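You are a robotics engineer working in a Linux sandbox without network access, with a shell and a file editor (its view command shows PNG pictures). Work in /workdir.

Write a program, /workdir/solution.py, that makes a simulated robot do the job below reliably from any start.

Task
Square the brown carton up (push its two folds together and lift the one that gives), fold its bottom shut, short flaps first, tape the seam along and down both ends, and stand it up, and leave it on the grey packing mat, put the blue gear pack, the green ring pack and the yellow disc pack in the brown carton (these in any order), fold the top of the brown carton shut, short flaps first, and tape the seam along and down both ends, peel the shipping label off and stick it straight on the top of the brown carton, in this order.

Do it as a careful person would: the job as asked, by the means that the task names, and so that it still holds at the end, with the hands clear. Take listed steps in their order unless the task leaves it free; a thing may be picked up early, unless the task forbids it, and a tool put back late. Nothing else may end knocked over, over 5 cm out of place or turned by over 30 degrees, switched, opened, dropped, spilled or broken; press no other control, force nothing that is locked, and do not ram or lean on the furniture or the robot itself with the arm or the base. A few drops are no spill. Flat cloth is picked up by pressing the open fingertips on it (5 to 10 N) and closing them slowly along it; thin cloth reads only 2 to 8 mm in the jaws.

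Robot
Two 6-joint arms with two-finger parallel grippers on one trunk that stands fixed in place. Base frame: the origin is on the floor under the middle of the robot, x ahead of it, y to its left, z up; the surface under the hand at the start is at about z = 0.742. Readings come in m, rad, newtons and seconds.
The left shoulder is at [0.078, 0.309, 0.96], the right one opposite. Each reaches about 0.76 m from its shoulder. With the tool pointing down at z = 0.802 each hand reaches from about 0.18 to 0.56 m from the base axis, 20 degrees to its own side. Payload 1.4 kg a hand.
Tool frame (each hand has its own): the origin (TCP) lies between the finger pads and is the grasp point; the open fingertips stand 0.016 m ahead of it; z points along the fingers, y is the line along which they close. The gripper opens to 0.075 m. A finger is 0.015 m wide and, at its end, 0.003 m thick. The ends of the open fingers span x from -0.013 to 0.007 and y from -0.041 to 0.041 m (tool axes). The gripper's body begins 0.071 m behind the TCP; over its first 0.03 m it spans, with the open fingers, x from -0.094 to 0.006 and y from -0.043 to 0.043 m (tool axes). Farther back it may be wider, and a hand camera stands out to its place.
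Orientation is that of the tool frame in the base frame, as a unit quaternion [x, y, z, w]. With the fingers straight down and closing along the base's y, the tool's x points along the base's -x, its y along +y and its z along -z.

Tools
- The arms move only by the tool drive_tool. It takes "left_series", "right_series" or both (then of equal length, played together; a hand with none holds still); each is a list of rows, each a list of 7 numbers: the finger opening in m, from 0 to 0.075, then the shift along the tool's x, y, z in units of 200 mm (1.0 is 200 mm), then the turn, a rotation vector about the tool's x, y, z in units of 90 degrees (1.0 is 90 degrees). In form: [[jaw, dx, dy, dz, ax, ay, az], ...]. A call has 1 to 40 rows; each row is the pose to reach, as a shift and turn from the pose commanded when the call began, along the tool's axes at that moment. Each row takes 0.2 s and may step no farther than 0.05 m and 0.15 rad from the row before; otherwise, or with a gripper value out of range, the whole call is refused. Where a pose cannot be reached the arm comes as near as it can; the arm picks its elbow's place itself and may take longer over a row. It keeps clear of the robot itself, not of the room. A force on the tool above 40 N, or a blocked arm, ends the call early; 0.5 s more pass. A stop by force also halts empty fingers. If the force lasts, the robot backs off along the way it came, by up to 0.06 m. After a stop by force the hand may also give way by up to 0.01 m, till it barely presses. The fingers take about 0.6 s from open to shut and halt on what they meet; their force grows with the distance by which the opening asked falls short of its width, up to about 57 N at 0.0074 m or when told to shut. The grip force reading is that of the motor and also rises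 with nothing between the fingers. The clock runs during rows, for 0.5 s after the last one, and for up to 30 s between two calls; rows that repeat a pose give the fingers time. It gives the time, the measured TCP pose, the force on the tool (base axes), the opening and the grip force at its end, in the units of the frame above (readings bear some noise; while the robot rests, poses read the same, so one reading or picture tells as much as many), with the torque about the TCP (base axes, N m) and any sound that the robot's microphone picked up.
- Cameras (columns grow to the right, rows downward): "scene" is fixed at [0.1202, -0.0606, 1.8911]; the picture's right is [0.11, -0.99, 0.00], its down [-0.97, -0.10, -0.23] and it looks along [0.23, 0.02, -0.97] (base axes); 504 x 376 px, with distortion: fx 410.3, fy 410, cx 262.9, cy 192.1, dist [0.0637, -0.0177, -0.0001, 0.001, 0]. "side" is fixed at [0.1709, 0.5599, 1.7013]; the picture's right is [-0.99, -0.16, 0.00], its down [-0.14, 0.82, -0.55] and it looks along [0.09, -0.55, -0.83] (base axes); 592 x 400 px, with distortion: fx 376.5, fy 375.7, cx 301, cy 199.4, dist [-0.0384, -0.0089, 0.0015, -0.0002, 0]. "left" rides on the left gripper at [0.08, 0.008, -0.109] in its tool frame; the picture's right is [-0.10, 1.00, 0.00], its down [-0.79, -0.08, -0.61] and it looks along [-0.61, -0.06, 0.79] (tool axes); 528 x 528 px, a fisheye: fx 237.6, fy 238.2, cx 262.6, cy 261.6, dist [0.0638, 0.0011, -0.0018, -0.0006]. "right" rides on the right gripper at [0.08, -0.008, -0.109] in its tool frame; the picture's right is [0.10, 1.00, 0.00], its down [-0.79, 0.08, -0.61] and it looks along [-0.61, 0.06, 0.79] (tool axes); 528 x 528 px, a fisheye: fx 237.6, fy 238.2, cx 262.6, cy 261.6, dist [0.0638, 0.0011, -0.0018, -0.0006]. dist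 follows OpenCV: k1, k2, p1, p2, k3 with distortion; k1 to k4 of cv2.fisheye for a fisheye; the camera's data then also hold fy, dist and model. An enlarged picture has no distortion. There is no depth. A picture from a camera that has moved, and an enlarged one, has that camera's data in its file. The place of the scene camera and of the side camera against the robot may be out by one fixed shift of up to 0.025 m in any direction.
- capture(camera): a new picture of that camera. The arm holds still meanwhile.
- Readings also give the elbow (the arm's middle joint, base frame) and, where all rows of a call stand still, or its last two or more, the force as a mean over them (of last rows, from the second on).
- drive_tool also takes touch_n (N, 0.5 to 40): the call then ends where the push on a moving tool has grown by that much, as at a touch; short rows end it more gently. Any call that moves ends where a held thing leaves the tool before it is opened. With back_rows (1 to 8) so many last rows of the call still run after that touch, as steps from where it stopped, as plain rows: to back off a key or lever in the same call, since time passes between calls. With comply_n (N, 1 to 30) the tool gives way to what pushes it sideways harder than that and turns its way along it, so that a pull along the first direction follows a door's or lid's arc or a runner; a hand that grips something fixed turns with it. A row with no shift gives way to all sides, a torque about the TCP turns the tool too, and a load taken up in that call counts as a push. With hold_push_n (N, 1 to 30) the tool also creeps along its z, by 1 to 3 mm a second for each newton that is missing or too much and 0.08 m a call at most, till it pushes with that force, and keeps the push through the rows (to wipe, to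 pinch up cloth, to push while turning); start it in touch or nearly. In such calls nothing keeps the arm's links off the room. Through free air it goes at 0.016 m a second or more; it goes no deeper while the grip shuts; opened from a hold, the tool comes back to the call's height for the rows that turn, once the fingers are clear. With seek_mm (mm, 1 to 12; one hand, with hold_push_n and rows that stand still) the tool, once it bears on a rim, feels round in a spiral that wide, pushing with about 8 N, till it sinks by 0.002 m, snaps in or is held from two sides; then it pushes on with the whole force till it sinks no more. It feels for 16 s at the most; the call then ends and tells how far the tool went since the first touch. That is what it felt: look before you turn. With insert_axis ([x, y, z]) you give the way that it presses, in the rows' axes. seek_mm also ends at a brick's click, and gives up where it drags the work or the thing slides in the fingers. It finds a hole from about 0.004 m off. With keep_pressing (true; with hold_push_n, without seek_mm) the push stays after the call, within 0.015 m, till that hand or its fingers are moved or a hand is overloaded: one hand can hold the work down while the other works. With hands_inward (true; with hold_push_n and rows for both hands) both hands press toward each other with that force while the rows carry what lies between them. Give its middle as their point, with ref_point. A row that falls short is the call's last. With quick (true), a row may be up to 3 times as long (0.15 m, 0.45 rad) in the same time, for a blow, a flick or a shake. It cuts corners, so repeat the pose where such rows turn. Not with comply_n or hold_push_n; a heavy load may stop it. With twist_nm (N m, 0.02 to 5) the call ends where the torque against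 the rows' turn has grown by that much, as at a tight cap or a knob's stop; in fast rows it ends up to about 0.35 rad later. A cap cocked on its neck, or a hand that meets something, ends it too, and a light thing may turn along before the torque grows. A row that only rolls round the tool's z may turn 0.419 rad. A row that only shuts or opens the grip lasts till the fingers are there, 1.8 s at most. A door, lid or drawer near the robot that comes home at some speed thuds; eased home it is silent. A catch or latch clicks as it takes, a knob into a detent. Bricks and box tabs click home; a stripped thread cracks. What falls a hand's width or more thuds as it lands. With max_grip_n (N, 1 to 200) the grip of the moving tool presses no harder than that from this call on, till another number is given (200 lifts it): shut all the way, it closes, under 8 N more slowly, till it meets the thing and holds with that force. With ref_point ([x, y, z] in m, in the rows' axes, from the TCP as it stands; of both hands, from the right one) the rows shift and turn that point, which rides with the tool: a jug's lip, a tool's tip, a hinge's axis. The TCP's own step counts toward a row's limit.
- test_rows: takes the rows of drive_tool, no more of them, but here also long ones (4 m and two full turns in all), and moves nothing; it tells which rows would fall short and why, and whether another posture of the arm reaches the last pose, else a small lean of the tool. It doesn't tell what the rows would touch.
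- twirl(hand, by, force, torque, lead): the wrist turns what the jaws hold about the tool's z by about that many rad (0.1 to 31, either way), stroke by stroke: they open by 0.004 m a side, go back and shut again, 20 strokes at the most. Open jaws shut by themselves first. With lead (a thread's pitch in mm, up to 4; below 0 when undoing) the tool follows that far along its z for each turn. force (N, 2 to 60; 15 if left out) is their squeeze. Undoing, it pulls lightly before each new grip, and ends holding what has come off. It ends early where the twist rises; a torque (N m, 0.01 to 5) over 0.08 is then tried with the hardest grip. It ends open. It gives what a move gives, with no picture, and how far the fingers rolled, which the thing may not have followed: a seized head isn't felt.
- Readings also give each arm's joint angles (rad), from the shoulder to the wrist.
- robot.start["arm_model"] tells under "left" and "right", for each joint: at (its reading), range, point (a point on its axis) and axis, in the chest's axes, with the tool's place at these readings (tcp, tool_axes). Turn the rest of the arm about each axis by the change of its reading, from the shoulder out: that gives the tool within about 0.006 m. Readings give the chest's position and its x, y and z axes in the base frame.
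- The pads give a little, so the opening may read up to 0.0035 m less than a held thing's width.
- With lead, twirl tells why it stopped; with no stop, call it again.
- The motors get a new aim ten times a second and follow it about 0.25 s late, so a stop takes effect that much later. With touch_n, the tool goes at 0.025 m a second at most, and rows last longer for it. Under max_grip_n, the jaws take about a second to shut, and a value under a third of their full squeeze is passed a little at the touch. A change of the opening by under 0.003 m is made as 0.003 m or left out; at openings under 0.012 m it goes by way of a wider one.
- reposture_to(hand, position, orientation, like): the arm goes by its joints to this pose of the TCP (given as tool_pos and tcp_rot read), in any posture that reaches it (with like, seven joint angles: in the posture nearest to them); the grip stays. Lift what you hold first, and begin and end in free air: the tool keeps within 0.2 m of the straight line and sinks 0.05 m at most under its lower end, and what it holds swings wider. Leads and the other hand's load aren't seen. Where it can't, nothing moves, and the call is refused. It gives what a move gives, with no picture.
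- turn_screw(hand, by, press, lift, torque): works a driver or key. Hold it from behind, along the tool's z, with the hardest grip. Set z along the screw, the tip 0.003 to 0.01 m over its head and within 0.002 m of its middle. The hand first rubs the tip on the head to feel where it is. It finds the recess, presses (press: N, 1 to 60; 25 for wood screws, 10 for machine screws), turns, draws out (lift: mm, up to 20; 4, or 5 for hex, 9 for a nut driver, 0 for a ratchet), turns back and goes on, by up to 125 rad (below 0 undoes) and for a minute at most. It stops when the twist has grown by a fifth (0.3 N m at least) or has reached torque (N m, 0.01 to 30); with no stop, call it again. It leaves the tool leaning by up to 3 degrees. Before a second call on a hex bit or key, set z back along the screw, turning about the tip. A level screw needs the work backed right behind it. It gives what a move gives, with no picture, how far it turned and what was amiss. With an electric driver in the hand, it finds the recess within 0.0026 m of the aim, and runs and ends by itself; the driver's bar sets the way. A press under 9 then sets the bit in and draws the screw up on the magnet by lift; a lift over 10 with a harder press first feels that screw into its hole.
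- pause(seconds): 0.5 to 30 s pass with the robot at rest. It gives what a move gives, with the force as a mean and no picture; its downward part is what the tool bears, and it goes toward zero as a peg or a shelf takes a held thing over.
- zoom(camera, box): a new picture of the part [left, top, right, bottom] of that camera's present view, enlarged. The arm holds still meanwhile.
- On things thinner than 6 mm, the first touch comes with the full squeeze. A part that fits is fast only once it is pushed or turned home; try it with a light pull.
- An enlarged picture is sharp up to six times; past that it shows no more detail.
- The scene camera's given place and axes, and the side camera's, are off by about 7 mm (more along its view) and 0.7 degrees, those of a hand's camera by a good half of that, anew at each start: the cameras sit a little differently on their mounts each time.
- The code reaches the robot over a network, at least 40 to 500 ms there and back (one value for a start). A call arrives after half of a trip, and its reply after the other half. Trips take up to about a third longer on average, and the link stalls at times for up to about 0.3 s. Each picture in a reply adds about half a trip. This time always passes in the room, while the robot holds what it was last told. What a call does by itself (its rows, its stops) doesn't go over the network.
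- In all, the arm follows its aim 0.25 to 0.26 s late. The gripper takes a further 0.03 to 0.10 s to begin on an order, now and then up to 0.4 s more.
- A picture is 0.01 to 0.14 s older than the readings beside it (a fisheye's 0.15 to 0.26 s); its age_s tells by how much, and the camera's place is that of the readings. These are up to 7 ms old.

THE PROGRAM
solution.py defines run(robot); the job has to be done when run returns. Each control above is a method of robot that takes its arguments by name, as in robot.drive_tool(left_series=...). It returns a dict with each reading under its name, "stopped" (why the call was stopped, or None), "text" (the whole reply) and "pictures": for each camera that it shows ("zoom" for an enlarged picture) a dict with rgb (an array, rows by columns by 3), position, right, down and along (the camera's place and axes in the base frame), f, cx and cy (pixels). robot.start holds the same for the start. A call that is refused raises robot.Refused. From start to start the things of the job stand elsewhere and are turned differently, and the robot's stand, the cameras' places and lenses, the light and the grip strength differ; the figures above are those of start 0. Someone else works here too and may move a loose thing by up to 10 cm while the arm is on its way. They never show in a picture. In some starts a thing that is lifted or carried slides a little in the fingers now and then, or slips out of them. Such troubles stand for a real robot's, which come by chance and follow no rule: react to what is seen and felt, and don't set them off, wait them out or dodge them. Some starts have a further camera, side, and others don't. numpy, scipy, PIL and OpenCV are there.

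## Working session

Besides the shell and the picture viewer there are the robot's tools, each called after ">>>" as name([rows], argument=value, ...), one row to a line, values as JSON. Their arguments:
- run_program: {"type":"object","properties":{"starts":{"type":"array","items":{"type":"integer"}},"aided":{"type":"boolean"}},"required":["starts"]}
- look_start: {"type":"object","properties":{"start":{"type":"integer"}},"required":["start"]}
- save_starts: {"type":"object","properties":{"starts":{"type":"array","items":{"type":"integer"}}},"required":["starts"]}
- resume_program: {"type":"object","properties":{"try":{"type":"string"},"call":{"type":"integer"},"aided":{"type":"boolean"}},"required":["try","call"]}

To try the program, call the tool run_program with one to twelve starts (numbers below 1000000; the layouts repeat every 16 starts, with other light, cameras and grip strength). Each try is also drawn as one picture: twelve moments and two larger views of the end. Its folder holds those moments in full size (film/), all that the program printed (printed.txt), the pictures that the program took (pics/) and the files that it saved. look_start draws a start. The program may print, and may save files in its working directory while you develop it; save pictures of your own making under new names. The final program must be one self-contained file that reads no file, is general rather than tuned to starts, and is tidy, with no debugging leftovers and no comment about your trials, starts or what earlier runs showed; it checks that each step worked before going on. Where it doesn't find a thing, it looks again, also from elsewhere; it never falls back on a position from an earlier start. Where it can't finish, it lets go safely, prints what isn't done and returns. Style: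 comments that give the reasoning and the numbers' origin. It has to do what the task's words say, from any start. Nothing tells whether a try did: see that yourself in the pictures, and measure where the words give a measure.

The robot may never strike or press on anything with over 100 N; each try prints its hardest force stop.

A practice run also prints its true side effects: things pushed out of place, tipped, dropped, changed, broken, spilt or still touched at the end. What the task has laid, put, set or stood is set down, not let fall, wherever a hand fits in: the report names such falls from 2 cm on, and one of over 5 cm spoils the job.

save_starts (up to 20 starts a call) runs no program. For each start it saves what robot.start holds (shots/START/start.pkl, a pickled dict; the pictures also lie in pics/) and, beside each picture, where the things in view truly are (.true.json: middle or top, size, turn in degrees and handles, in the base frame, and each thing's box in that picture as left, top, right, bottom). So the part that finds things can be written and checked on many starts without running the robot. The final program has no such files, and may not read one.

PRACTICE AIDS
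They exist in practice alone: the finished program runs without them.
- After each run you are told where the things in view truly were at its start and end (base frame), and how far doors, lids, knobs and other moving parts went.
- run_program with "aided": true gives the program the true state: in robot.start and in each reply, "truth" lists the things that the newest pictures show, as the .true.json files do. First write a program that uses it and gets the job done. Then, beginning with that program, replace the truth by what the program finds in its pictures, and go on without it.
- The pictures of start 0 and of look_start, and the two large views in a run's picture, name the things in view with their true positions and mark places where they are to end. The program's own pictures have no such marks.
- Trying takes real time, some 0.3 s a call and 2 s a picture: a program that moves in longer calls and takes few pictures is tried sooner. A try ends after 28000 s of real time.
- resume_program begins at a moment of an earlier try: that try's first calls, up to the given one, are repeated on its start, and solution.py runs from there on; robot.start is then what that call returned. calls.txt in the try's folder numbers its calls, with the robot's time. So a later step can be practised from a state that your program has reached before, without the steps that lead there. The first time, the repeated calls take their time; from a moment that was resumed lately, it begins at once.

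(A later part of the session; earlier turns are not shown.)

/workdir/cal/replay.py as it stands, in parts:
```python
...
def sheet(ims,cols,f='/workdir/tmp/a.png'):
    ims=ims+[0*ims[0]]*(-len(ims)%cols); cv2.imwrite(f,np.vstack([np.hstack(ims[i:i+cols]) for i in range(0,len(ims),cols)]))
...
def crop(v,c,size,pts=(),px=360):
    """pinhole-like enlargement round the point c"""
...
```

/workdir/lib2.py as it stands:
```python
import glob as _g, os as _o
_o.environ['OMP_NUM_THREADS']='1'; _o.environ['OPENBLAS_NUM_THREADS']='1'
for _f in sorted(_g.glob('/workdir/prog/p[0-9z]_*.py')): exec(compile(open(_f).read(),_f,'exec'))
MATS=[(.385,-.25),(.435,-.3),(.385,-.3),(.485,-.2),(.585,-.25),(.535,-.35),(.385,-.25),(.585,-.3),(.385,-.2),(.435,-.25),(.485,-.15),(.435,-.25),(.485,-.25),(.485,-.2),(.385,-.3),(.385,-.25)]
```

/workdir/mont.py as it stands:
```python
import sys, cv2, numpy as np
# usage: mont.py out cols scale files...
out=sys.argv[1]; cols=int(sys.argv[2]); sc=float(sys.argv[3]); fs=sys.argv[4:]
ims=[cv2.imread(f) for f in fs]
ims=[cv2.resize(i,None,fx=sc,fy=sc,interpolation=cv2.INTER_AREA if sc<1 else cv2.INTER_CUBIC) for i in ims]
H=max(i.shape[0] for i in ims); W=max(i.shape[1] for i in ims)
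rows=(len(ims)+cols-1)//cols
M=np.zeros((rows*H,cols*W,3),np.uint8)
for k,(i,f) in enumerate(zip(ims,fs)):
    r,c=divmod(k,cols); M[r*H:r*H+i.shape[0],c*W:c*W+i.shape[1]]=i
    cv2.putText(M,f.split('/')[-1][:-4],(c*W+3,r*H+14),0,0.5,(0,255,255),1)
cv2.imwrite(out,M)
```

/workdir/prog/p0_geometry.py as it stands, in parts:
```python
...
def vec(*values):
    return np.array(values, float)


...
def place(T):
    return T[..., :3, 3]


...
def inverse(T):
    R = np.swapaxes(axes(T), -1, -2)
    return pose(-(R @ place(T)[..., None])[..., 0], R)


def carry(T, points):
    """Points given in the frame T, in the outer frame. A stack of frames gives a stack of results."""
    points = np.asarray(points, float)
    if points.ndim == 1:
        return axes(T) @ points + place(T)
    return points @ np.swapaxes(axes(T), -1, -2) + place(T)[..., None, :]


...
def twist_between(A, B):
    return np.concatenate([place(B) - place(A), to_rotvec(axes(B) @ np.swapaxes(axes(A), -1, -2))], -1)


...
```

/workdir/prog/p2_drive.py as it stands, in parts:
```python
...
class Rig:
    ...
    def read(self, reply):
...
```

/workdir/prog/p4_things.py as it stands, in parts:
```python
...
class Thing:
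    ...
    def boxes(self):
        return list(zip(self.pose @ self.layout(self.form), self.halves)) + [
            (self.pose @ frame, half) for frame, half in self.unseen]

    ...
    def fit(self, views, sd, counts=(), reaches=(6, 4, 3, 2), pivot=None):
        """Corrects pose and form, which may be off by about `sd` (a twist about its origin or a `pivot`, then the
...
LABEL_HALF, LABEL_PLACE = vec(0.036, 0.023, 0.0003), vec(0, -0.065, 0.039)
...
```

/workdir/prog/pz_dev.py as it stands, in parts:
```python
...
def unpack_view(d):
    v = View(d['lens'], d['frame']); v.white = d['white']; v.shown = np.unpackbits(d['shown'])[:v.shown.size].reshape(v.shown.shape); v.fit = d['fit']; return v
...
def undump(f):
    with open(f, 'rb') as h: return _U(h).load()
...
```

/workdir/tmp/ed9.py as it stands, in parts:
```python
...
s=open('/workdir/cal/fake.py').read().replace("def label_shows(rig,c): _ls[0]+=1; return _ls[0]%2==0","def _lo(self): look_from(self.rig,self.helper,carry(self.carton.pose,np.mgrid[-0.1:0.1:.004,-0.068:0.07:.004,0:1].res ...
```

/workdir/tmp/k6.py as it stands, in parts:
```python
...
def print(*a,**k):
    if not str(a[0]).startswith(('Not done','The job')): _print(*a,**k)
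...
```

View /workdir/tmp/a.png

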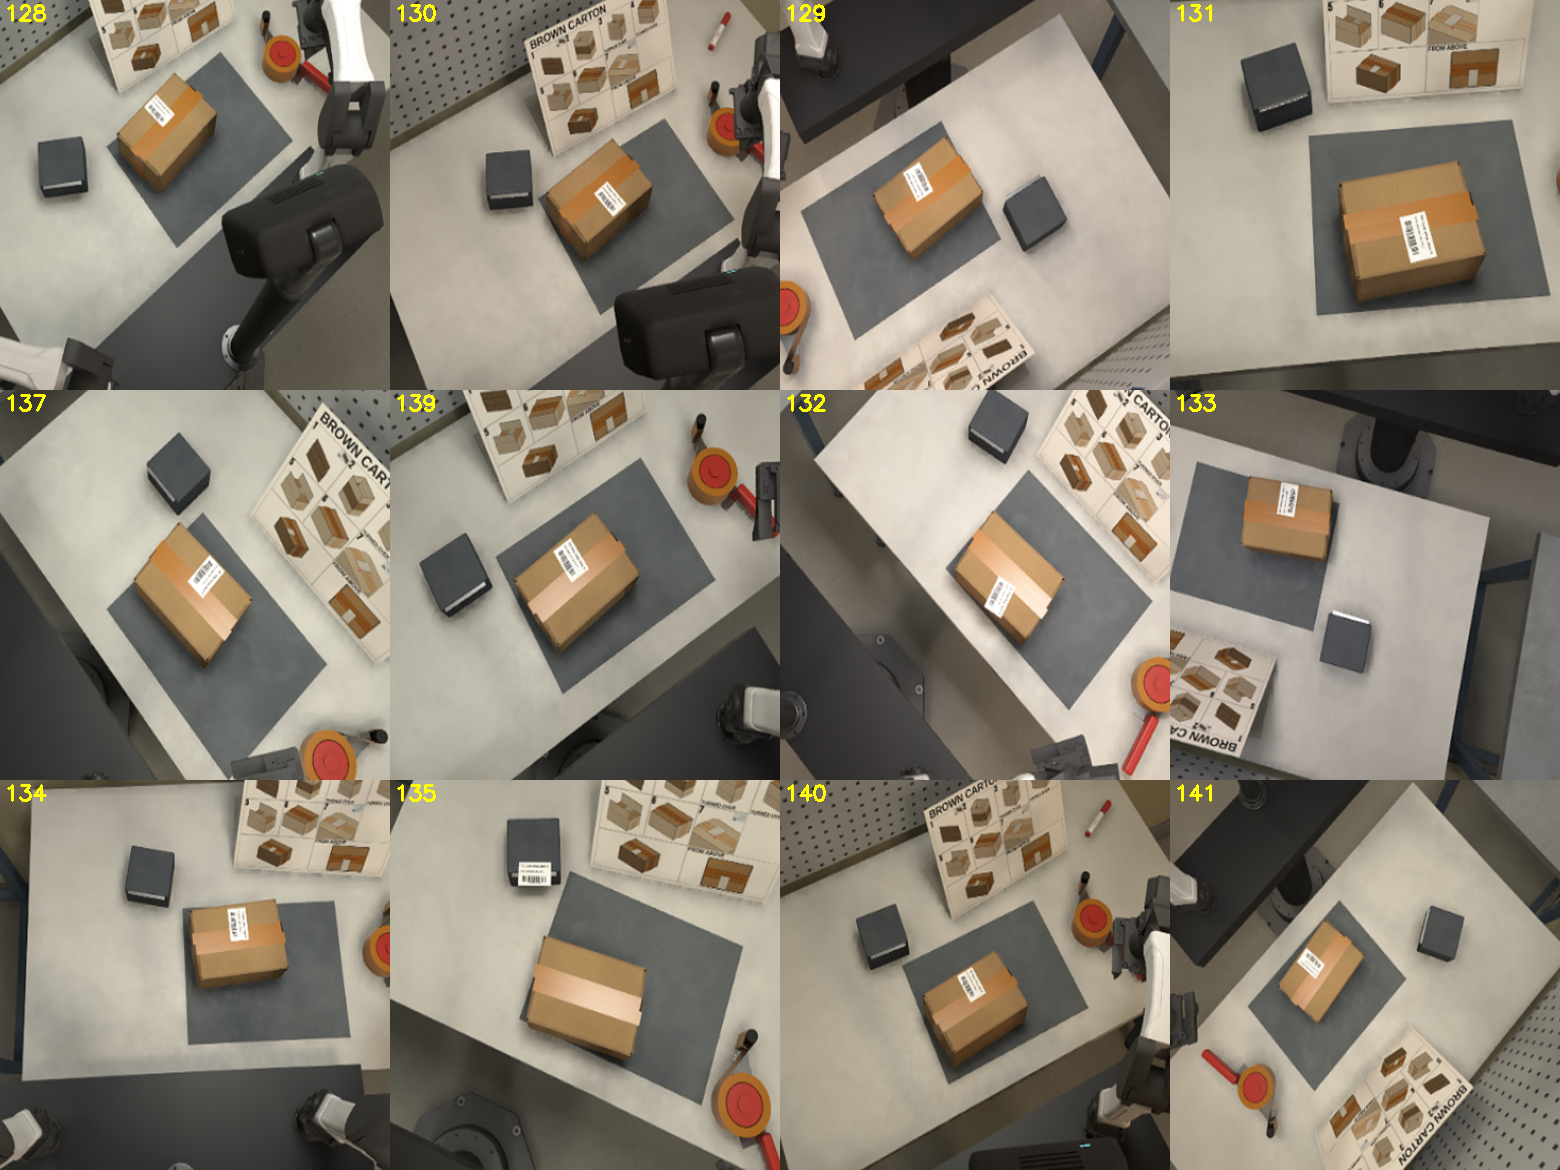

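```bash
cd /workdir; R=runs/114_start135/pics; ls $R | grep png | sort -n | tail -42 | head -12 | tr '\n' ' '; python3 mont.py tmp/a.png 6 0.5 $(ls $R | grep png | sort -n | tail -30 | sed "s#^#$R/#"); sed -n '/^def confirm/,/^def pick_up/p' prog/p4_things.py; sed -n '/^def new_feeder/,/^def new_pack/p' prog/p4_things.py; grep -n "^LABEL" prog/p4_things.py
```

```text
920_right.png 922_left.png 925_left.png 941_right.png 943_right.png 945_left.png 947_left.png 949_right.png 951_left.png 955_left.png 965_left.png 989_left.png def confirm(rig, arm, thing):
    """A last look from where the hand waits, since someone may have moved the thing meanwhile. Gives the small
    correction by which the hand's way has to be moved."""
    view, before = take_view(rig, arm), (thing.pose, thing.form)
    thing.fit([view], np.r_[on_table(0.004, 2), np.full(len(thing.form), 1)], reaches=(12, 8, 5, 3))
    report(rig, thing, [view], before)  #dev
    if thing.share < 0.25 or norm(place(thing.pose) - place(before[0])) > 0.012:
        thing.pose, thing.form = before
        raise Mishap(f"the {thing.name} is no longer where it was")
    return thing.pose @ inverse(before[0])


# ---------------------------------------------------------------------------------------------------------
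# Picking up and setting down
# ---------------------------------------------------------------------------------------------------------
def hovering(T, height=0.06):
    return shifted(T, height * Z)


def poised(T):
    """Where the hand waits before a grip: above it and, if the hand leans, a little back, which takes less reach."""
    return hovering(T, 0.035) @ pose(-0.03 * Z)


def pick_up(rig, arm, thing, grip, opening, widths, squeeze=200, snug=np.eye(4)):
def new_feeder():
    parts = [("dark", np.eye(4), vec(0.059, 0.053, 0.037)), ("white", pose(LABEL_PLACE), LABEL_HALF)]
    return Thing("feeder", parts, TABLE_Z + 0.037, 0.004, unseen=[(pose((0, -0.057, 0.035)), vec(0.05, 0.004, 0.002))])


# The carton, measured in pictures: length and width between its creases, thickness, and the flaps' length.
# The long flaps' creases lie 4 mm farther out than those of the short ones.
LENGTH, WIDTH, THICK, FLAP = 0.22, 0.15, 0.0035, 0.075
LONG_CREASE, SHORT_CREASE = 0.0505, 0.0466
FRICTION = 0.5      # of card on the mat, or under a pack
FORM = "shear", "front", "right", "back", "left"


class Carton(Thing):
    """Its frame has x along its length and z toward the end that is being worked on. That end points up when
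    the carton stands, and toward the flat pose's -y when it lies. The form holds the angle between its walls
    (90 when square), then the fold of the four flaps of that end and of the far end (0 open, 90 shut), in the
    order front (-y), right (+x), back, left."""

    def __init__(self):
        lengths, creases = (LENGTH, WIDTH) * 2, (LONG_CREASE, SHORT_CREASE) * 2
        walls = [vec(length, THICK, 2 * crease) / 2 for length, crease in zip(lengths, creases)]
        flaps = [vec(length - 0.007, THICK, FLAP) / 2 for length in lengths]
        super().__init__("carton", [("card", np.eye(4), half) for half in walls + flaps + flaps], MAT_Z, 0.008)
        self.form, self.standing = np.r_[2.0, np.zeros(8)], False

    def layout(self, form):
        shear, none = form[..., 0], 0 * form[..., 0]
        side = np.stack([cosd(shear), sind(shear), none], -1) * WIDTH / 2
        # A lying carton rests on its front wall, so its middle sinks as it shears.
        middle = np.stack([none, (sind(shear) - 1) * WIDTH / 2 * (not self.standing), none], -1)
        walls = np.stack([pose(middle + offset, turn(Z, angle)) for offset, angle in (
            (-side, none), (X * LENGTH / 2, shear), (side, none + 180), (-X * LENGTH / 2, shear + 180))], -3)
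        walls = walls @ pose(-Y * THICK / 2)
        creases = np.outer((LONG_CREASE, SHORT_CREASE) * 2, Z)
        near = walls @ pose(creases, turn(X, -form[..., 1:5])) @ pose(Z * FLAP / 2)
        far = walls @ pose(-creases, turn(X, form[..., 5:9])) @ pose(-Z * FLAP / 2)
        return np.concatenate([walls, near, far], -3)

    def posed(self, pose=None, **angles):
        """A copy that stands otherwise; `angles` may name shear, front, right, back and left."""
        other = copy.copy(self)
        other.pose = self.pose if pose is None else pose
        other.form = np.array([angles.get(name, now) for name, now in itertools.zip_longest(FORM, self.form)])
        return other

    def sheared(self, angle):
        """A copy that lies on the same front wall, with another angle between its walls."""
        return self.posed(shifted(self.pose, self.pose[:3, 0] * WIDTH / 2 * (cosd(angle) - cosd(self.form[0]))), shear=angle)

    def crease(self, flap):
        """The frame of a flap's crease, by name: x along it, y into the carton, z along the open flap."""
        side = FORM.index(flap) - 1
        return self.pose @ self.layout(self.form)[side] @ pose(Z * self.halves[side, 2])

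    def angle(self, name):
        return self.form[FORM.index(name)]

    def evidence(self, views, flap, angles):
        """How well each angle of a flap explains the pictures: by the edges that show where they should, and by the
        card's colour where no other part lies behind. The weights were fitted to some 900 pictured flaps."""
        part = 3 + FORM.index(flap)
        frames = self.pose @ self.layout(np.array([self.posed(**{flap: angle}).form for angle in angles]))
        edges = [sum((found[0] == part).sum() - 0.6 * (sought == part).sum() for found, sought in (
            match(view, self.outline, state, 2) for view in views)) for state in frames]
        rng, total = np.random.default_rng(0), ndimage.gaussian_filter1d(edges, 0.5)
        points = np.vstack([carry(frame, rng.uniform(-1, 1, (12, 3)) * self.halves[part]) for frame in frames[:, part]])
        for view in views:
            eye, shown = place(view.frame), np.maximum(*(view.shows(points, colour) for colour in ("card", "orange")))
            alone = np.isinf(np.delete(cast(eye, points, frames[0], self.halves), part, 0).min(0))
            hit = np.isfinite(cast(eye, points, frames[:, part], self.halves[[part] * len(angles)]))
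            total += hit @ (alone * shown * np.where(shown > 0, 10, 27)) / len(angles)
        return total

    def scan(self, views, flaps, trust):
        """Tries every angle of these flaps, which stand about alike. A hidden one stays as it is thought to be."""
        angles = np.arange(-20, 170 if flaps[0] in ("left", "right") else 96, 2.5)
        scores = [self.evidence(views, flap, angles) - 4 * (angles > 115)
                  + trust * np.exp(-((angles - self.angle(flap)) / 8) ** 2) for flap in flaps]
        apart = np.abs(angles - angles[ndimage.maximum_filter1d(scores, 5).sum(0).argmax()]) > 6
        self.form = self.posed(**{flap: angles[(score - 1e3 * apart).argmax()] for flap, score in zip(flaps, scores)}).form

    def tape_shows(self, views):
        """Whether the tape's colour shows along the middle of the standing carton's top, if any picture tells."""
        line = carry(self.foot, np.c_[np.linspace(-0.09, 0.09, 10), np.zeros(10), np.full(10, self.corners()[:, 2].max() - MAT_Z)])
        return sum(view.shows(line, "orange").sum() for view in views) > 0

    def merit(self, views):
        """Wrong states share many edges with the true one, so its silhouette has to fit, too. Only the tape tells
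        which end of a half-shut carton is up."""
        corners = self.corners()
        points = np.random.default_rng(0).uniform(corners.min(0) - (0.04, 0.04, 0), corners.max(0) + 0.04, (2000, 3))
        frames, both, either = self.pose @ self.layout(self.form), 0, 1
        for view in views:
            hit = np.isfinite(cast(place(view.frame), points, frames, self.halves).min(0))
            shown = np.where(hit, np.maximum(*(view.shows(points, colour) for colour in ("card", "orange"))), view.shows(points, "card"))
            both, either = both + (hit & (shown > 0)).sum(), either + (hit & (shown < 0) | (shown > 0)).sum()
        upside_down = self.standing and self.form[1] < 20 and self.tape_shows(views)
        return self.share - 2 * max(0.9 - both / either, 0) - 0.3 * upside_down

    def half_turned(self):
        """The same carton, with front and back, and right and left, named the other way round."""
        other = self.posed(self.pose @ pose(0 * Z, turn(Z, 180)))
        other.form = self.form[[0, 3, 4, 1, 2, 7, 8, 5, 6]]
        return other

    def turned_over(self):
        """The same carton, worked on at its other end. It has yet to be laid somewhere."""
        other = copy.copy(self)
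        other.form = np.r_[180 - self.form[0], self.form[[7, 6, 5, 8, 3, 2, 1, 4]]]
        return other

    def tumbled(self):
        """How the half-shut carton may come to rest near its place: on either end, or on a long wall."""
        shut_up, open_up = (self.turned_over(), self) if self.form[5] > 45 else (self, self.turned_over())
        states = [copy.copy(state) for state in (shut_up, open_up, open_up, open_up)]
        for state, yaw, standing in zip(states, (0, 0, 0, 180), (True, True, False, False)):
            state.lay(*place(self.pose)[:2], wrap(self.yaw + 90, 180) - 90 + yaw, standing)
        return states

    def lay(self, x, y, yaw, standing):
        """Thinks of it as resting on the mat there."""
        self.standing = standing
        height = LONG_CREASE + (THICK / 2 if self.form[5] > 45 else FLAP) if standing else WIDTH / 2 + THICK
        self.pose = flat_pose(x, y, yaw, MAT_Z + height) @ pose(0 * Z, turn(X, 0 if standing else 90))

    @property
    def yaw(self):
        return heading(self.pose[:3, 0])

    @property
    def foot(self):
        """The flat pose on the mat under its middle."""
        return flat_pose(*place(self.pose)[:2], self.yaw, MAT_Z)


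def find_anywhere(thing, views, mat, good=0.55):
    """Finds a thing that rests on the table, wherever and however it is turned. Its colour tells about where
    it is; the likeliest turns are then fitted one by one, till the share `good` of its outline fits."""
    rng, fits, form = np.random.default_rng(0), [(0, thing.pose, thing.form)], thing.form
    # The carton's ends look much alike, so once it is known it isn't thought to have swapped them.
    yaw, span = (thing.yaw, math.pi) if isinstance(thing, Carton) and thing.pose is not None else (0, 2 * math.pi)
    for point in thing.spots(views, mat):
        near = nearest_views(views, point, 4)
        if not near or fits[-1][0] > good:
            continue
        thing.pose, thing.form = pose(point) @ thing.rest, form
        if isinstance(thing, Carton):
            thing.lay(*point[:2], yaw, thing.standing)
        size, start = np.ptp(thing.corners(), axis=0).max(), thing.pose
        guesses = np.tile(np.r_[np.zeros(6), form], (8, 120, 1))
        guesses[..., 5] = (np.arange(-4, 4)[:, None] + rng.random((8, 120))) * span / 8
        guesses[..., :3] = rng.normal(0, 0.008 + 0.1 * size, (8, 120, 3)) * (1, 1, 0) - spin(
            Z, guesses[..., 5]) @ (place(thing.local[0]) * (1, 1, 0))
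        scores = thing.likeness(near, size * vec(0.3, 0.3, 0), rng)(np.vstack(guesses)).reshape(8, -1)
        for sector in np.argsort(-scores.max(1)):
            thing.pose, thing.form = nudged(start, guesses[sector, scores[sector].argmax(), :6]), form
            thing.fit(near, np.r_[on_table(0.015, 12), np.full(len(form), 0.5)], (300, 120, 120))
            # What can't be reached is of no use, and most likely one of the leaflet's pictures.
            reached = not thing.mass or min(norm((place(thing.pose) - base)[:2]) for base in ARM_BASE.values()) < 0.76
            fits.append((thing.share * reached, thing.pose, thing.form))
            if fits[-1][0] > good:
                break
    thing.share, thing.pose, thing.form = max(fits, key=lambda fit: fit[0])
    return thing.share


def face_flat_right(carton, views):
    """A flat carton's outline is the same after a half turn, but the dark slots between its upper flaps lie off
    its middle, toward the left fold."""
    darkness = []
    for way in (1, -1):
        lines = np.array([[(way * (WIDTH - LENGTH) / 2 + x, side * y, 0.011) for x in np.arange(-6, 7) * 0.002]
                          for side in (-1, 1) for y in np.arange(0.06, 0.12, 0.01)])
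        points = carry(carton.foot, lines)
        dips = [(np.median(log, -1) - log.min(-1))[view.sees(points).all(-1)]
                for view in views for log in [view.sample(view.log[..., 1], view.project(points))]]
        darkness.append(np.concatenate(dips + [[0]]).mean())
    note('   slots', fmt(darkness, 1, 2), level=2)  #dev
    if darkness[1] > darkness[0]:
        carton.lay(*place(carton.pose)[:2], carton.yaw + 180, False)
        carton.fit(views, np.r_[on_table(0.004, 2), np.full(9, 0.5)])


def look_from(rig, arm, points, distance=(0.22, 0.42), elevation=(35, 80), avoid=(), facing=0 * Z):
    """Takes the hand by a short way to where its camera shows the points and much of the mat's outline, and
    takes a picture. It keeps away from the places of the views `avoid`, and toward the side `facing`."""
    for farther in (0, 0.08, 0.2):
        tools, share = viewpoints(rig, arm, points, np.add(distance, farther), np.subtract(elevation, (50 * farther, 0)))
        if len(tools) > 3:
            break
    else:
        raise Mishap(f"the {arm.name} camera finds no place to look from")
    way = norm((arm.joints(tools)[0] - arm.joints(arm.aim)[0]) * (1, 1, 1, 0.6, 0.6, 0.4))
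    merit = 4 * share + in_sight(arm, tools, carry(rig.mat, MAT_POINTS[::6])) - 0.5 * way
    eyes = carry(tools, camera_place(arm.name))
    merit += 5 * unit(eyes - points.mean(0)) @ facing
    for view in avoid:
        merit -= np.exp(-(norm(eyes - place(view.frame)) / 0.15) ** 2)
    rig.travel(arm, tools[merit.argmax()])
    arm.idle = True
    return take_view(rig, arm)


def see(rig, thing, arms, shift=0.008, yaw=4, form=(), scan=(), others=(), lost=False):
    """Looks at a thing with the cameras of these arms and corrects its pose, which may be off by about so much
    (m, degrees), and its form. The flaps named in `scan` may have any angle, and `others` are further states in
    which it may be. If none of them fits there, they are sought farther off, and at last, or at once if it is `lost`,
    all over the table."""
    size, guesses, seen = np.ptp(thing.corners(), axis=0).max(), [thing, *others], []
    for attempt in range(3):
        for arm in arms:
            seen.append(look_from(rig, arm, guesses[0].corners(), (0.12 + 0.35 * size, 0.22 + 0.7 * size), avoid=seen))
        views, fits = seen[-len(arms):], []
        for effort in range(2 * lost, 3):
            for trial in map(copy.copy, guesses):
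                if effort == 2:
                    find_anywhere(trial, views, rig.mat, 0.7 if lost else 0.55)
                sd = np.r_[on_table(shift + 0.035 * (effort == 1), yaw + 10 * (effort == 1)), form]
                trial.fit(views, sd, (1000, 400, 400, 400) * (effort == 1), (10, 7, 5, 3, 2))
                if scan:
                    trial.scan(views, scan, 4)
                    for flap in [flap for flap in FORM[1:] if effort and flap not in scan]:
                        trial.scan(views, [flap], 15)
                    trial.fit(views, np.r_[on_table(0.003, 2), np.full(9, 2)], reaches=(3, 2))
                far = not lost and norm(place(trial.pose) - place(thing.pose)) > 0.3    # likely something else
                fits.append((trial.merit(views) - 0.25 * far, trial))
            merit, best = max(fits, key=lambda fit: fit[0])
            note('   fits', fmt([f for f, _ in fits], 1, 2), level=2 - (effort > 0))  #dev
            if merit > max(0.66 - 0.04 * effort - 0.06 * attempt, 0.61 * lost):
                report(rig, best, views, (thing.pose, thing.form))  #dev
                vars(thing).update(vars(best))
                return views
        for arm in rig.arms:
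            around = carry(rig.mat, MAT_POINTS[::4] - 0.25 * MIRROR[arm.name] * Y)
            seen.append(look_from(rig, arm, around, (0.3, 0.55), avoid=seen))
        guesses = sorted(map(copy.copy, guesses), key=lambda guess: -find_anywhere(guess, seen, rig.mat))
    raise Mishap(f"the {thing.name} is not to be seen")


def confirm(rig, arm, thing):
    """A last look from where the hand waits, since someone may have moved the thing meanwhile. Gives the small
    correction by which the hand's way has to be moved."""
    view, before = take_view(rig, arm), (thing.pose, thing.form)
    thing.fit([view], np.r_[on_table(0.004, 2), np.full(len(thing.form), 1)], reaches=(12, 8, 5, 3))
    report(rig, thing, [view], before)  #dev
    if thing.share < 0.25 or norm(place(thing.pose) - place(before[0])) > 0.012:
        thing.pose, thing.form = before
        raise Mishap(f"the {thing.name} is no longer where it was")
    return thing.pose @ inverse(before[0])


# ---------------------------------------------------------------------------------------------------------
# Picking up and setting down
# ---------------------------------------------------------------------------------------------------------
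def hovering(T, height=0.06):
    return shifted(T, height * Z)


def poised(T):
    """Where the hand waits before a grip: above it and, if the hand leans, a little back, which takes less reach."""
    return hovering(T, 0.035) @ pose(-0.03 * Z)


def pick_up(rig, arm, thing, grip, opening, widths, squeeze=200, snug=np.eye(4)):
    """Takes a thing at the tool pose `grip`, where it has one of the `widths` or one between them, and lifts it a
    little. `snug` is the turn that the shutting jaws give it, in its own frame."""
    arm.point = TIP
    rig.travel(arm, poised(grip), opening)
    grip = confirm(rig, arm, thing) @ grip
    rig.settle(arm, blend(grip, poised(grip), 0.55), 0.002)
    rig.settle(arm, grip, 0.002, step=0.012)
    rig.set_jaw(arm, 0, max_grip_n=squeeze)
    if not np.min(widths) - 0.006 < arm.gap < np.max(widths) + 0.006:
        rig.set_jaw(arm, opening)
        rig.move({arm: poised(grip)})
        raise Mishap(f"the {thing.name} wasn't caught")
    rig.things.remove(thing)
    arm.held, arm.load, arm.source = thing, inverse(arm.pose) @ thing.pose @ snug, (thing.pose, opening)
    rig.move({arm: blend(grip, poised(grip), 0.7)}, step=0.012, rest=1)
    see_held(rig, arm)


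def see_held(rig, arm):
    """Corrects how the load sits in the hand: it sinks round the fingers' pads and may slide between them."""
    thing, view = arm.held, take_view(rig, arm)
    view.frame, thing.pose = view.mount, arm.load
    before = arm.load, thing.form  #dev
    thing.fit([view], np.r_[0.004, 0.002, 0.002, np.radians([0.5, 4, 1])], reaches=(24, 16, 10, 6, 4, 3), pivot=0 * Z)
    report(rig, thing, [view], before)  #dev
    if thing.share > 0.2:
        arm.load = thing.pose
    thing.pose = arm.pose @ arm.load


def set_down(rig, arm, goal, opening, above=0, tips=False):
    """Lowers the load from just over its goal till it rests there (or is so much above), and draws the hand up. If
    it then `tips` over, the fingers are drawn out from under it first, and its pose is no longer known."""
    thing, arm.point = arm.held, place(arm.load)
    T = hovering(goal, above) @ inverse(arm.load)
    rig.settle(arm, hovering(T, 0.012), 0.002, step=0.012)
    rig.move({arm: shifted(arm.aim, -0.013 * Z)}, step=0.004)
    arm.held = None
    rig.things.append(thing)
    # Were the aim left lower than the load lets the hand go, the fingers would hit the table on opening.
    rig.move({arm: hovering(arm.aim, max(-arm.lag()[2] - 0.003, 0))}, least=2, rest=1)
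    thing.pose = flat_pose(*place(arm.pose @ arm.load)[:2], heading((arm.pose @ arm.load)[:3, 0]), place(goal)[2])
    rig.set_jaw(arm, opening)
    if tips:
        rig.move({arm: arm.aim @ pose(-0.04 * Z)}, step=0.01)
        thing.share = 0
    rig.move({arm: poised(arm.aim)}, step=0.015)
    arm.idle = True


def put_back(rig, arm):
    rig.travel(arm, hovering(arm.source[0]) @ inverse(arm.load))
    see_held(rig, arm)
    set_down(rig, arm, *arm.source)
144:LABEL_HALF, LABEL_PLACE = vec(0.036, 0.023, 0.0003), vec(0, -0.065, 0.039)
```

View /workdir/tmp/a.png

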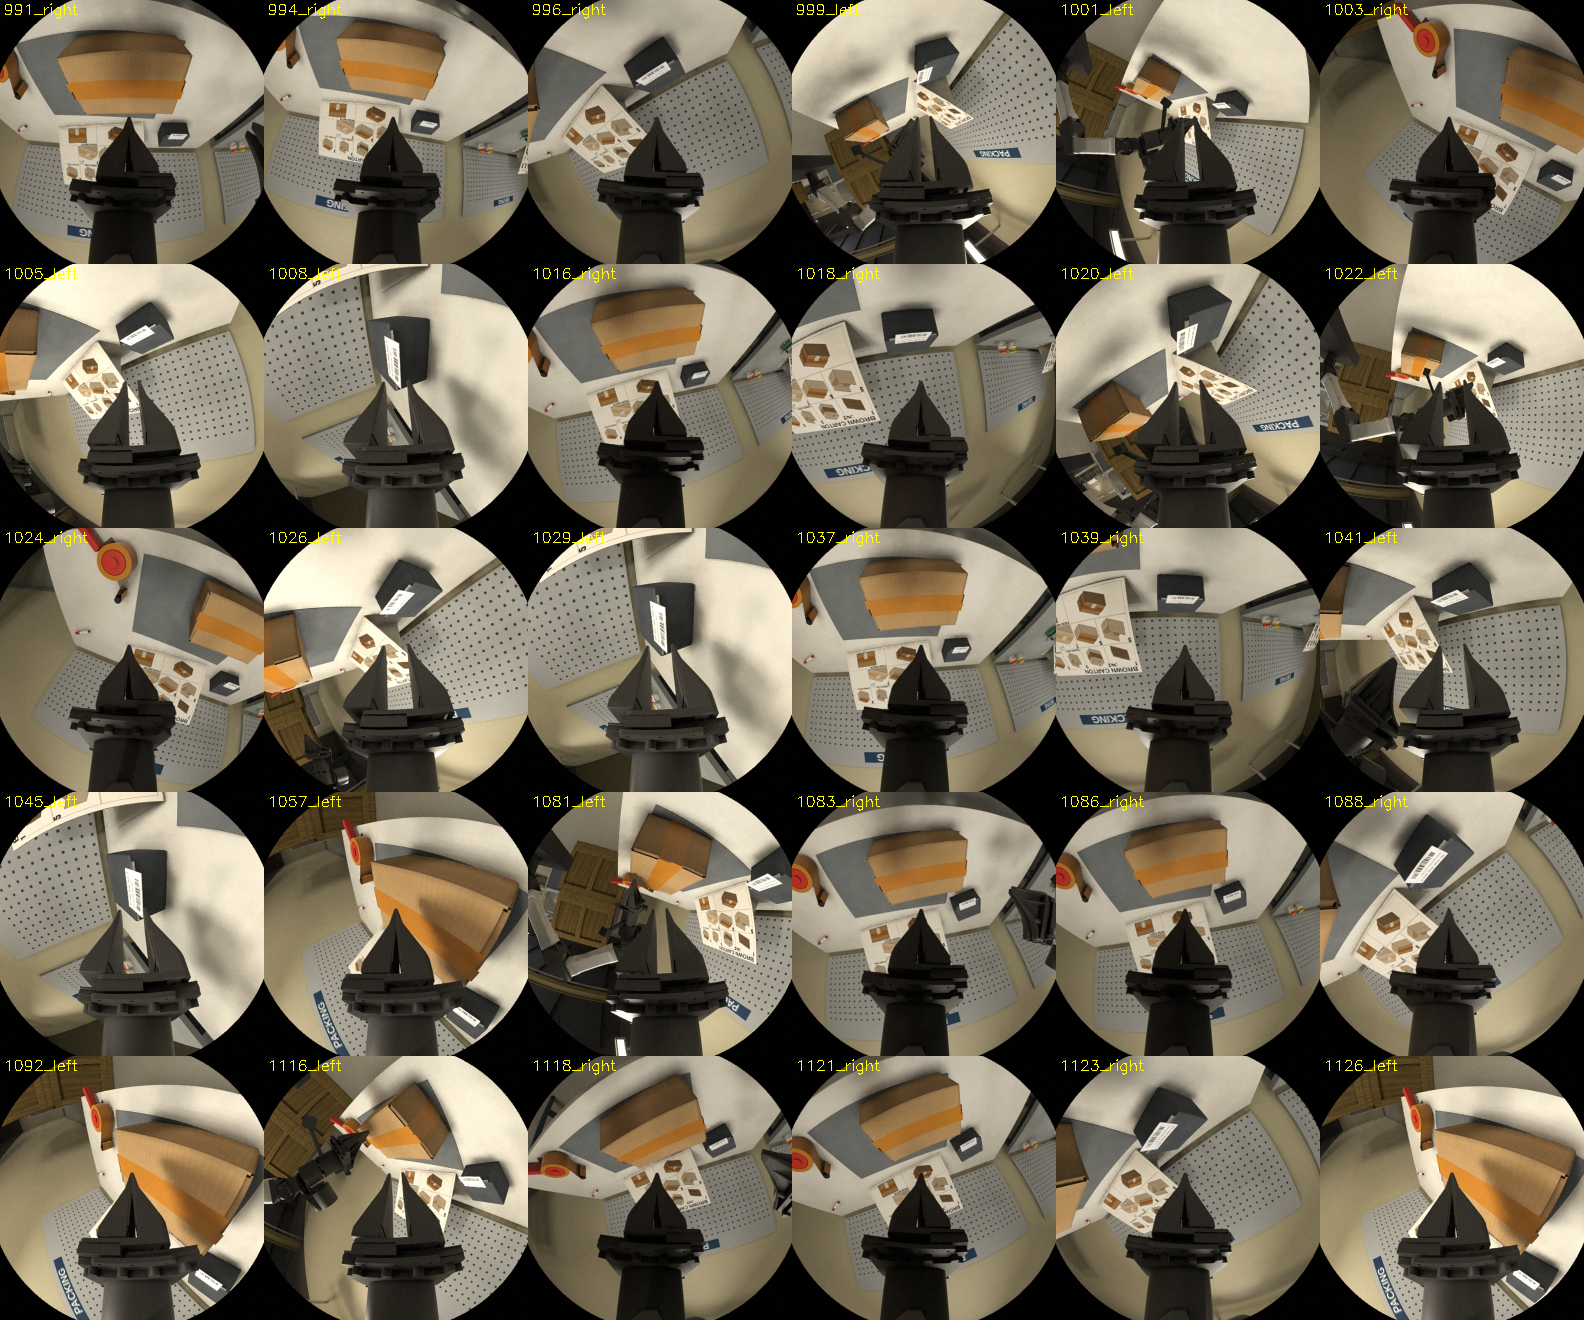

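```bash
cd /workdir; sed -n '/^def on_table/,/^class Thing/p' prog/p4_things.py | head -20; sed -n '/    def fit(/,/^ROLL/p' prog/p4_things.py | head -60; sed -n '/^def take_view/,/^def [a-z]/p' prog/p3_vision.py; sed -n '/    def settle/,/    def shift/p' prog/p2_drive.py; awk '$1>=872 && $1<=925' runs/114_start135/calls.txt | awk '{printf "%s:%s:%s ", $1,int($2),substr($4,1,1)}'
```

```text
def on_table(shift, yaw):
    """The doubt of a pose on the table; its height and tilt are known but for errors of the cameras."""
    return np.r_[shift, shift, 0.0015, np.radians([0.5, 0.5, yaw])]


def nearest_views(views, point, count):
    return sorted((view for view in views if view.sees(point)), key=lambda v: norm(place(v.frame) - point))[:count]


# Sizes of the packs, the gun and the feeder were measured in pictures.
PACK_SIZES = {"blue": vec(0.092, 0.048, 0.028), "green": vec(0.094, 0.048, 0.03), "yellow": vec(0.05, 0.05, 0.028)}
PACK_MASSES = {"blue": 0.35, "green": 0.3, "yellow": 0.2}       # weighed in the hand, like the gun
# The gun's frame: x from the handle to the head, y away from the roller's side, z along the roll's axis.
ROLL, ROLLER, HANDLE = vec(0.0368, 0.009, 0.001), vec(0.1415, -0.0505, 0), vec(-0.087, -0.018, 0)
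# The feeder's frame: the label sticks out toward -y.
LABEL_HALF, LABEL_PLACE = vec(0.036, 0.023, 0.0003), vec(0, -0.065, 0.039)


def new_pack(colour):
    size = PACK_SIZES[colour]
    def fit(self, views, sd, counts=(), reaches=(6, 4, 3, 2), pivot=None):
        """Corrects pose and form, which may be off by about `sd` (a twist about its origin or a `pivot`, then the
        form's angles). With `counts` a rough search by its colour comes first."""
        x = mean = np.r_[np.zeros(6), self.form]
        modes = np.diag(sd)
        modes[3:6, :3] = 0 if pivot is None else np.cross(modes[3:6, 3:6], place(self.pose) - pivot)
        cov, rng = modes.T @ modes, np.random.default_rng(0)
        if counts:
            x = search(self.likeness(views, 1.5 * sd[:3], rng), mean, cov, counts, rng)
        x, _, self.share = refine(views, self.frames, self.outline, x, mean, cov, reaches)
        self.pose, self.form = nudged(self.pose, x[:6]), x[6:]
        return self.share

    def merit(self, views):
        """How well the last fit explains the pictures; a true one gives 0.7 or more as a rule."""
        return self.share

    def spots(self, views, mat):
        """The places on the table where most pictures show its colour, at about the height of its middle; the
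        likeliest first."""
        points = carry(mat, np.moveaxis(np.mgrid[-0.2:0.3:0.008, -0.56:0.6:0.008, 0:1], 0, -1)[:, :, 0])
        points[..., 2] = self.rest_z
        votes = np.array([view.shows(points, self.colours[0]) for view in views])
        agreed = np.where(votes > 0, votes, 1.5 * votes).sum(0) / (np.abs(votes).sum(0) + 1 + len(views) / 8)
        size = max(np.sort(self.halves[0])[1] / 0.008, 2)
        agreed = ndimage.gaussian_filter(np.maximum(agreed, 0), 0.7 * size)
        peaks = (agreed == ndimage.maximum_filter(agreed, int(3 * size))) & (agreed > max(0.05, agreed.max() / 4))
        return points[peaks][np.argsort(-agreed[peaks])[:3]]


def on_table(shift, yaw):
    """The doubt of a pose on the table; its height and tilt are known but for errors of the cameras."""
    return np.r_[shift, shift, 0.0015, np.radians([0.5, 0.5, yaw])]


def nearest_views(views, point, count):
    return sorted((view for view in views if view.sees(point)), key=lambda v: norm(place(v.frame) - point))[:count]


# Sizes of the packs, the gun and the feeder were measured in pictures.
PACK_SIZES = {"blue": vec(0.092, 0.048, 0.028), "green": vec(0.094, 0.048, 0.03), "yellow": vec(0.05, 0.05, 0.028)}
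PACK_MASSES = {"blue": 0.35, "green": 0.3, "yellow": 0.2}       # weighed in the hand, like the gun
# The gun's frame: x from the handle to the head, y away from the roller's side, z along the roll's axis.
ROLL, ROLLER, HANDLE = vec(0.0368, 0.009, 0.001), vec(0.1415, -0.0505, 0), vec(-0.087, -0.018, 0)
def take_view(rig, arm):
    """A picture of this hand. Where the mat shows, it corrects the camera's pose and the arm's model."""
    picture = rig.read(rig.robot.capture(camera=arm.name))["pictures"][arm.name]
    camera = camera_model(arm, picture)
    view = View(picture, camera(arm.error))
    view.fit = 0
    for each in rig.arms:
        view.hide(each.spheres(each.joints(each.pose)[0], each.gap)[:ARM_SPHERES])
    view.hide_box(*rig.boxes["crossbar"])
    if rig.mat is not None:
        J = slope(lambda error: twist_between(view.frame, camera(error)), arm.error)
        loaded = norm(arm.push) + arm.weight
        cov = J @ arm.error_cov @ J.T + np.diag((PICTURE_SD * (1 + loaded / 2)) ** 2)
        twist, cov_after, view.fit = fit_mat(view, rig.mat, cov)
        if view.fit > 0.25 and twist @ np.linalg.solve(cov, twist) < 50:
            learn(arm, J, cov, twist, cov_after)
            view.frame = nudged(view.frame, twist)
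            inside, outside = (view.sample(view.log, view.project(carry(rig.mat, MAT_POINTS + MAT_OUTWARD * w)))
                               for w in (-0.005, 0.005))
            good = mat_to_table(inside, outside)
            if good.sum() > 25:
                arm.tints.append(np.median(view.tint(inside[good]), 0) - MAT_TINT)
    view.mount = inverse(arm.pose) @ camera(arm.error)
    if arm.tints:
        view.white = np.median(arm.tints, 0)
    return view


def calibrate_mount(arm, views, given_mount):
    def settle(self, arm, T, tolerance=0.001, **options):
        """Goes to a pose in free air and works off what the joints' friction leaves over."""
        self.move({arm: T}, rest=1, **options)
        for _ in range(3):
            miss = carry(T, arm.point) - arm.where()
            if np.abs(miss).max() < tolerance:
                break
            self.shift(arm, 0.7 * miss, rest=1)


872:1715:d 873:1716:d 874:1722:d 875:1723:d 876:1724:d 877:1726:d 878:1727:c 879:1729:d 880:1730:c 881:1734:d 882:1734:c 883:1739:d 884:1739:c 885:1743:d 886:1743:c 887:1747:d 888:1747:c 889:1751:d 890:1758:d 891:1758:c 892:1760:d 893:1761:d 894:1762:d 895:1763:d 896:1765:d 897:1767:d 898:1769:d 899:1770:d 900:1775:d 901:1775:c 902:1777:d 903:1778:d 904:1779:d 905:1780:d 906:1781:d 907:1783:d 908:1786:d 909:1787:d 910:1789:d 911:1790:d 912:1791:d 913:1795:d 914:1796:d 915:1798:d 916:1804:d 917:1809:d 918:1811:d 919:1814:d 920:1818:d 921:1821:d 922:1825:d 923:1828:d 924:1834:d 925:1834:c 
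```

```bash
cd /workdir; R=runs/114_start135/pics; Q=runs/114_start132/pics; python3 mont.py tmp/a.png 5 0.6 $R/{945_left,951_left,955_left,965_left,989_left}.png $Q/{866_left,869_left,881_left,902_left,904_right}.png; cat $R/955_left.json | cut -c1-700
```

```text
{"position": [0.5934, -0.0867, 0.8798], "right": [-0.45, 0.0607, -0.891], "down": [-0.5915, 0.7272, 0.3483], "along": [0.669, 0.6838, -0.2914], "f": 237.6, "cx": 262.6, "cy": 261.6, "fy": 238.2, "dist": [0.0638, 0.0011, -0.0018, -0.0006], "model": "fisheye", "age_s": 0.205}
```

View /workdir/tmp/a.png

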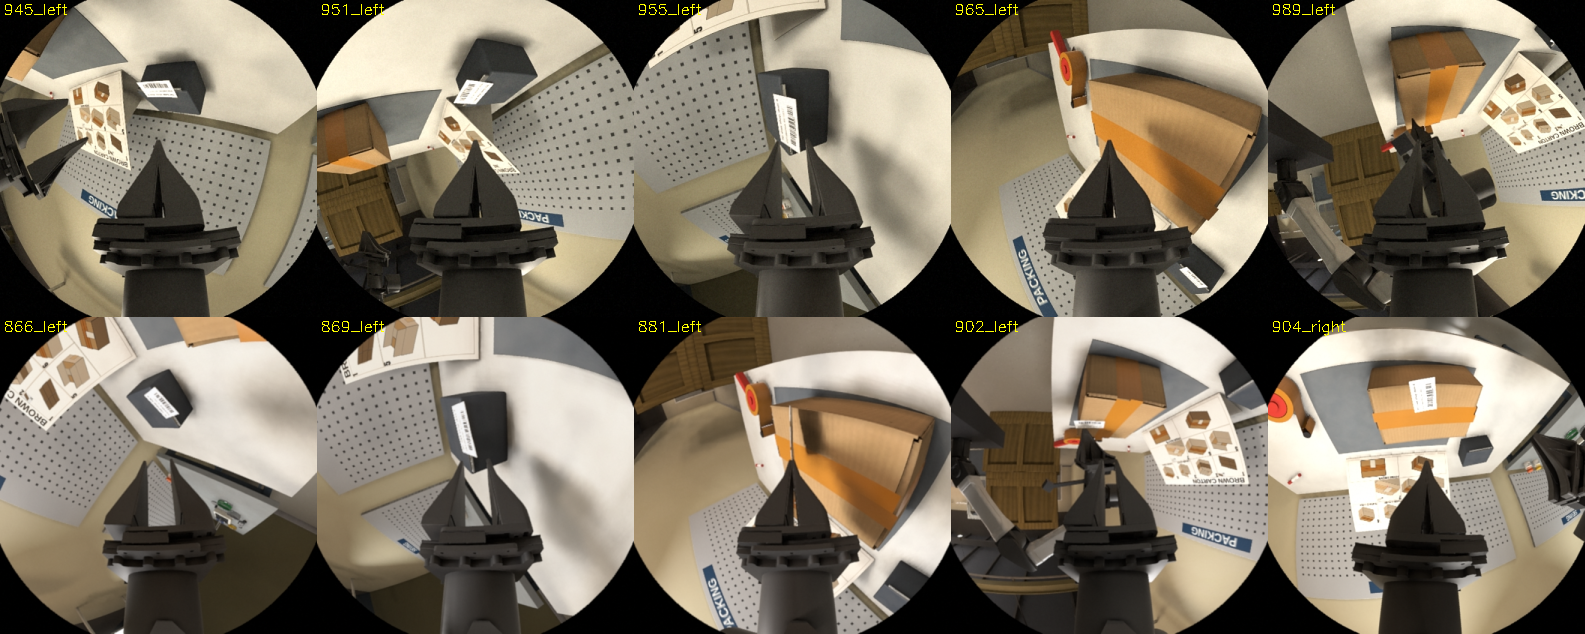

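```bash
cd /workdir; sed -n '/^class View/,/    def sample/p' prog/p3_vision.py | head -60; sed -n '/^def refine/,/^def [a-z]/p' prog/p3_vision.py; sed -n '/^def camera_model/,/^def [a-z]/p' prog/p3_vision.py; grep -n -A4 "^def camera_place" prog/p*.py; grep -n "^PICTURE_SD" prog/*.py; for s in 112 114 116 117 118 119 120 122 125 126 127; do echo $s $(grep -A8 "plan . peel the label" runs/113_start$s/log.txt | grep -E "plan . peel|saw .* feeder" | head -3 | cut -c1-130); done
```

```text
class View:
    """A picture of a hand's fisheye camera, and where that camera truly stood."""

    def __init__(self, picture, frame):
        self.lens, self.frame = picture, frame
        self.rgb = cv2.GaussianBlur(picture["rgb"].astype(np.float32), (0, 0), 0.6)
        self.log = np.log(cv2.GaussianBlur(self.rgb, (0, 0), 0.7) + 2)
        self.white, self.masks = np.zeros(2), {}
        rows, columns = np.indices(self.rgb.shape[:2])
        self.shown = (np.hypot(columns - picture["cx"], rows - picture["cy"]) < 1.16 * picture["f"]).astype(np.uint8)
        self.light = np.percentile(self.log[self.shown > 0, 1], 92)

    def project(self, points):
        p = (points - place(self.frame)) @ axes(self.frame)
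        off_axis = norm(p[..., :2]) + 1e-12
        angle = np.minimum(np.arctan2(off_axis, p[..., 2]), 1.7)
        radius = angle * np.polyval([*self.lens["dist"][::-1], 1], angle ** 2)
        focal = vec(self.lens["f"], self.lens["fy"])
        return p[..., :2] * (radius / off_axis)[..., None] * focal + (self.lens["cx"], self.lens["cy"])

    @staticmethod
    def sample(image, pixels):
def refine(views, frames, outline, x, mean, cov, reaches):
    """Fits the parameters x of a shape to edges, with shrinking reach (pixels). frames(x) gives the poses of its
    parts; outline(view, frames) its edge points in that view: part, place, direction and outward normal in the
    part's frame, and the test of their colours. Gives x, its covariance, and the share of points that fit."""
    prior = np.linalg.inv(cov)
    for reach in reaches:
        matches, expected = zip(*(match(view, outline, frames(x), reach) for view in views))

        def misses(guess):
            T = frames(guess)
            return np.concatenate([
                ((view.project(np.einsum("nij,nj->ni", axes(T)[part], local) + place(T)[part]) - pixels)
                 * normal).sum(1) for view, (part, local, pixels, normal) in zip(views, matches)])

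        J, miss, scale = slope(misses, x), misses(x), max(0.25 * reach, 0.6)
        step = np.zeros(len(x))
        for _ in range(5):
            # Neighbouring points err alike, so each counts as if it were some times less sure.
            weight = 1 / (1 + ((miss + J @ step) / scale) ** 2) ** 2 / (1.5 * scale) ** 2
            information = J.T @ (J * weight[:, None]) + prior
            step = -np.linalg.solve(information, J.T @ (weight * miss) + prior @ (x - mean))
        x = x + step
    return x, np.linalg.inv(information), (np.abs(misses(x)) < 1.2).sum() / max(sum(map(len, expected)), 30)


def polygon(corners, spacing, closed=True):
def camera_model(arm, picture):
    """The camera's true pose as a function of the arm's errors."""
    mount, angles = inverse(arm.reading) @ given_frame(picture), arm.link_angles()
    return lambda error: arm.pose_at(angles, error) @ nudged(mount, error[12:])


def take_view(rig, arm):
prog/p1_arm.py:85:def camera_place(name):
prog/p1_arm.py-86-    return vec(0.08, -MIRROR[name] * 0.008, -0.109)
prog/p1_arm.py-87-
prog/p1_arm.py-88-
prog/p1_arm.py-89-def hand_spheres(name, gap):
prog/p3_vision.py:182:PICTURE_SD = np.r_[np.full(3, 0.0007), np.radians([0.15] * 3)]
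112
114
116
117
118
119
120
122
125
126 plan l peel the label -0.44 [-5 -10 52 -0 247] 1:carton7#55=-7 saw 670 feeder 0.68 [578 9 778] yaw -61.6 [] moved [-1 -0 0] [0.1 -0.5 -0.2]
127 plan l peel the label -0.01 [-19 -7 48 -0 -114] 1:carton2#55=-0 3:reach plan l peel the label 0.01 [-20 -7 48 -1 -196] 1:carton2#55=0 3:reach saw 723 feeder 0.66 [642 2 779] yaw -66.7 [] moved [1 -2 -1] [0.0 -0.0 -1.0]
```

```bash
cd /workdir; cat > tmp/r2.py <<'E'
exec(open('/workdir/cal/replay.py').read())
import json,re
ims=[]
def show(v,f): 
    P=np.vstack([carry(F,h*np.array(list(itertools.product((-1,1),repeat=3)))) for F,h in f.boxes()[:2]])
    return crop(v,carry(f.pose,vec(0,-.04,.02)),.17,[(P,(0,0,255))],px=260)
for run in sorted(glob.glob('/workdir/runs/11[23]_start*')):
    log=open(run+'/log.txt').read()
    ks=re.findall(r'saw (\d+) feeder',log)
    if len(ks)<3: continue
    d=undump(run+'/look_%s.pkl'%ks[-1]); v=unpack_view(d['views'][-1]); f=d['thing']; old=f.pose; s0=f.share
    g=copy.copy(f); g.fit([v],np.r_[.008,.008,.008,np.radians([2,2,3])],reaches=(12,8,5,3,2),pivot=carry(old,LABEL_PLACE))
    m=inverse(old)@g.pose
    print(run[-3:],ks[-1],fmt(place(old)),'%.2f %.2f'%(s0,g.share),'label moves',fmt(carry(m,LABEL_PLACE)-LABEL_PLACE),'turn',fmt(np.degrees(twist_between(np.eye(4),m)[3:]),1,1),'cam',fmt(carry(inverse(old),place(v.frame))-LABEL_PLACE))
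    ims+=[show(v,f),show(v,g)]
sheet(ims[:24],6)
E
python3 tmp/r2.py
```

```text
Traceback (most recent call last):
  File "/workdir/tmp/r2.py", line 8, in <module>
    log=open(run+'/log.txt').read()
        ~~~~^^^^^^^^^^^^^^^^
FileNotFoundError: [Errno 2] No such file or directory: '/workdir/runs/112_start2/log.txt'
```

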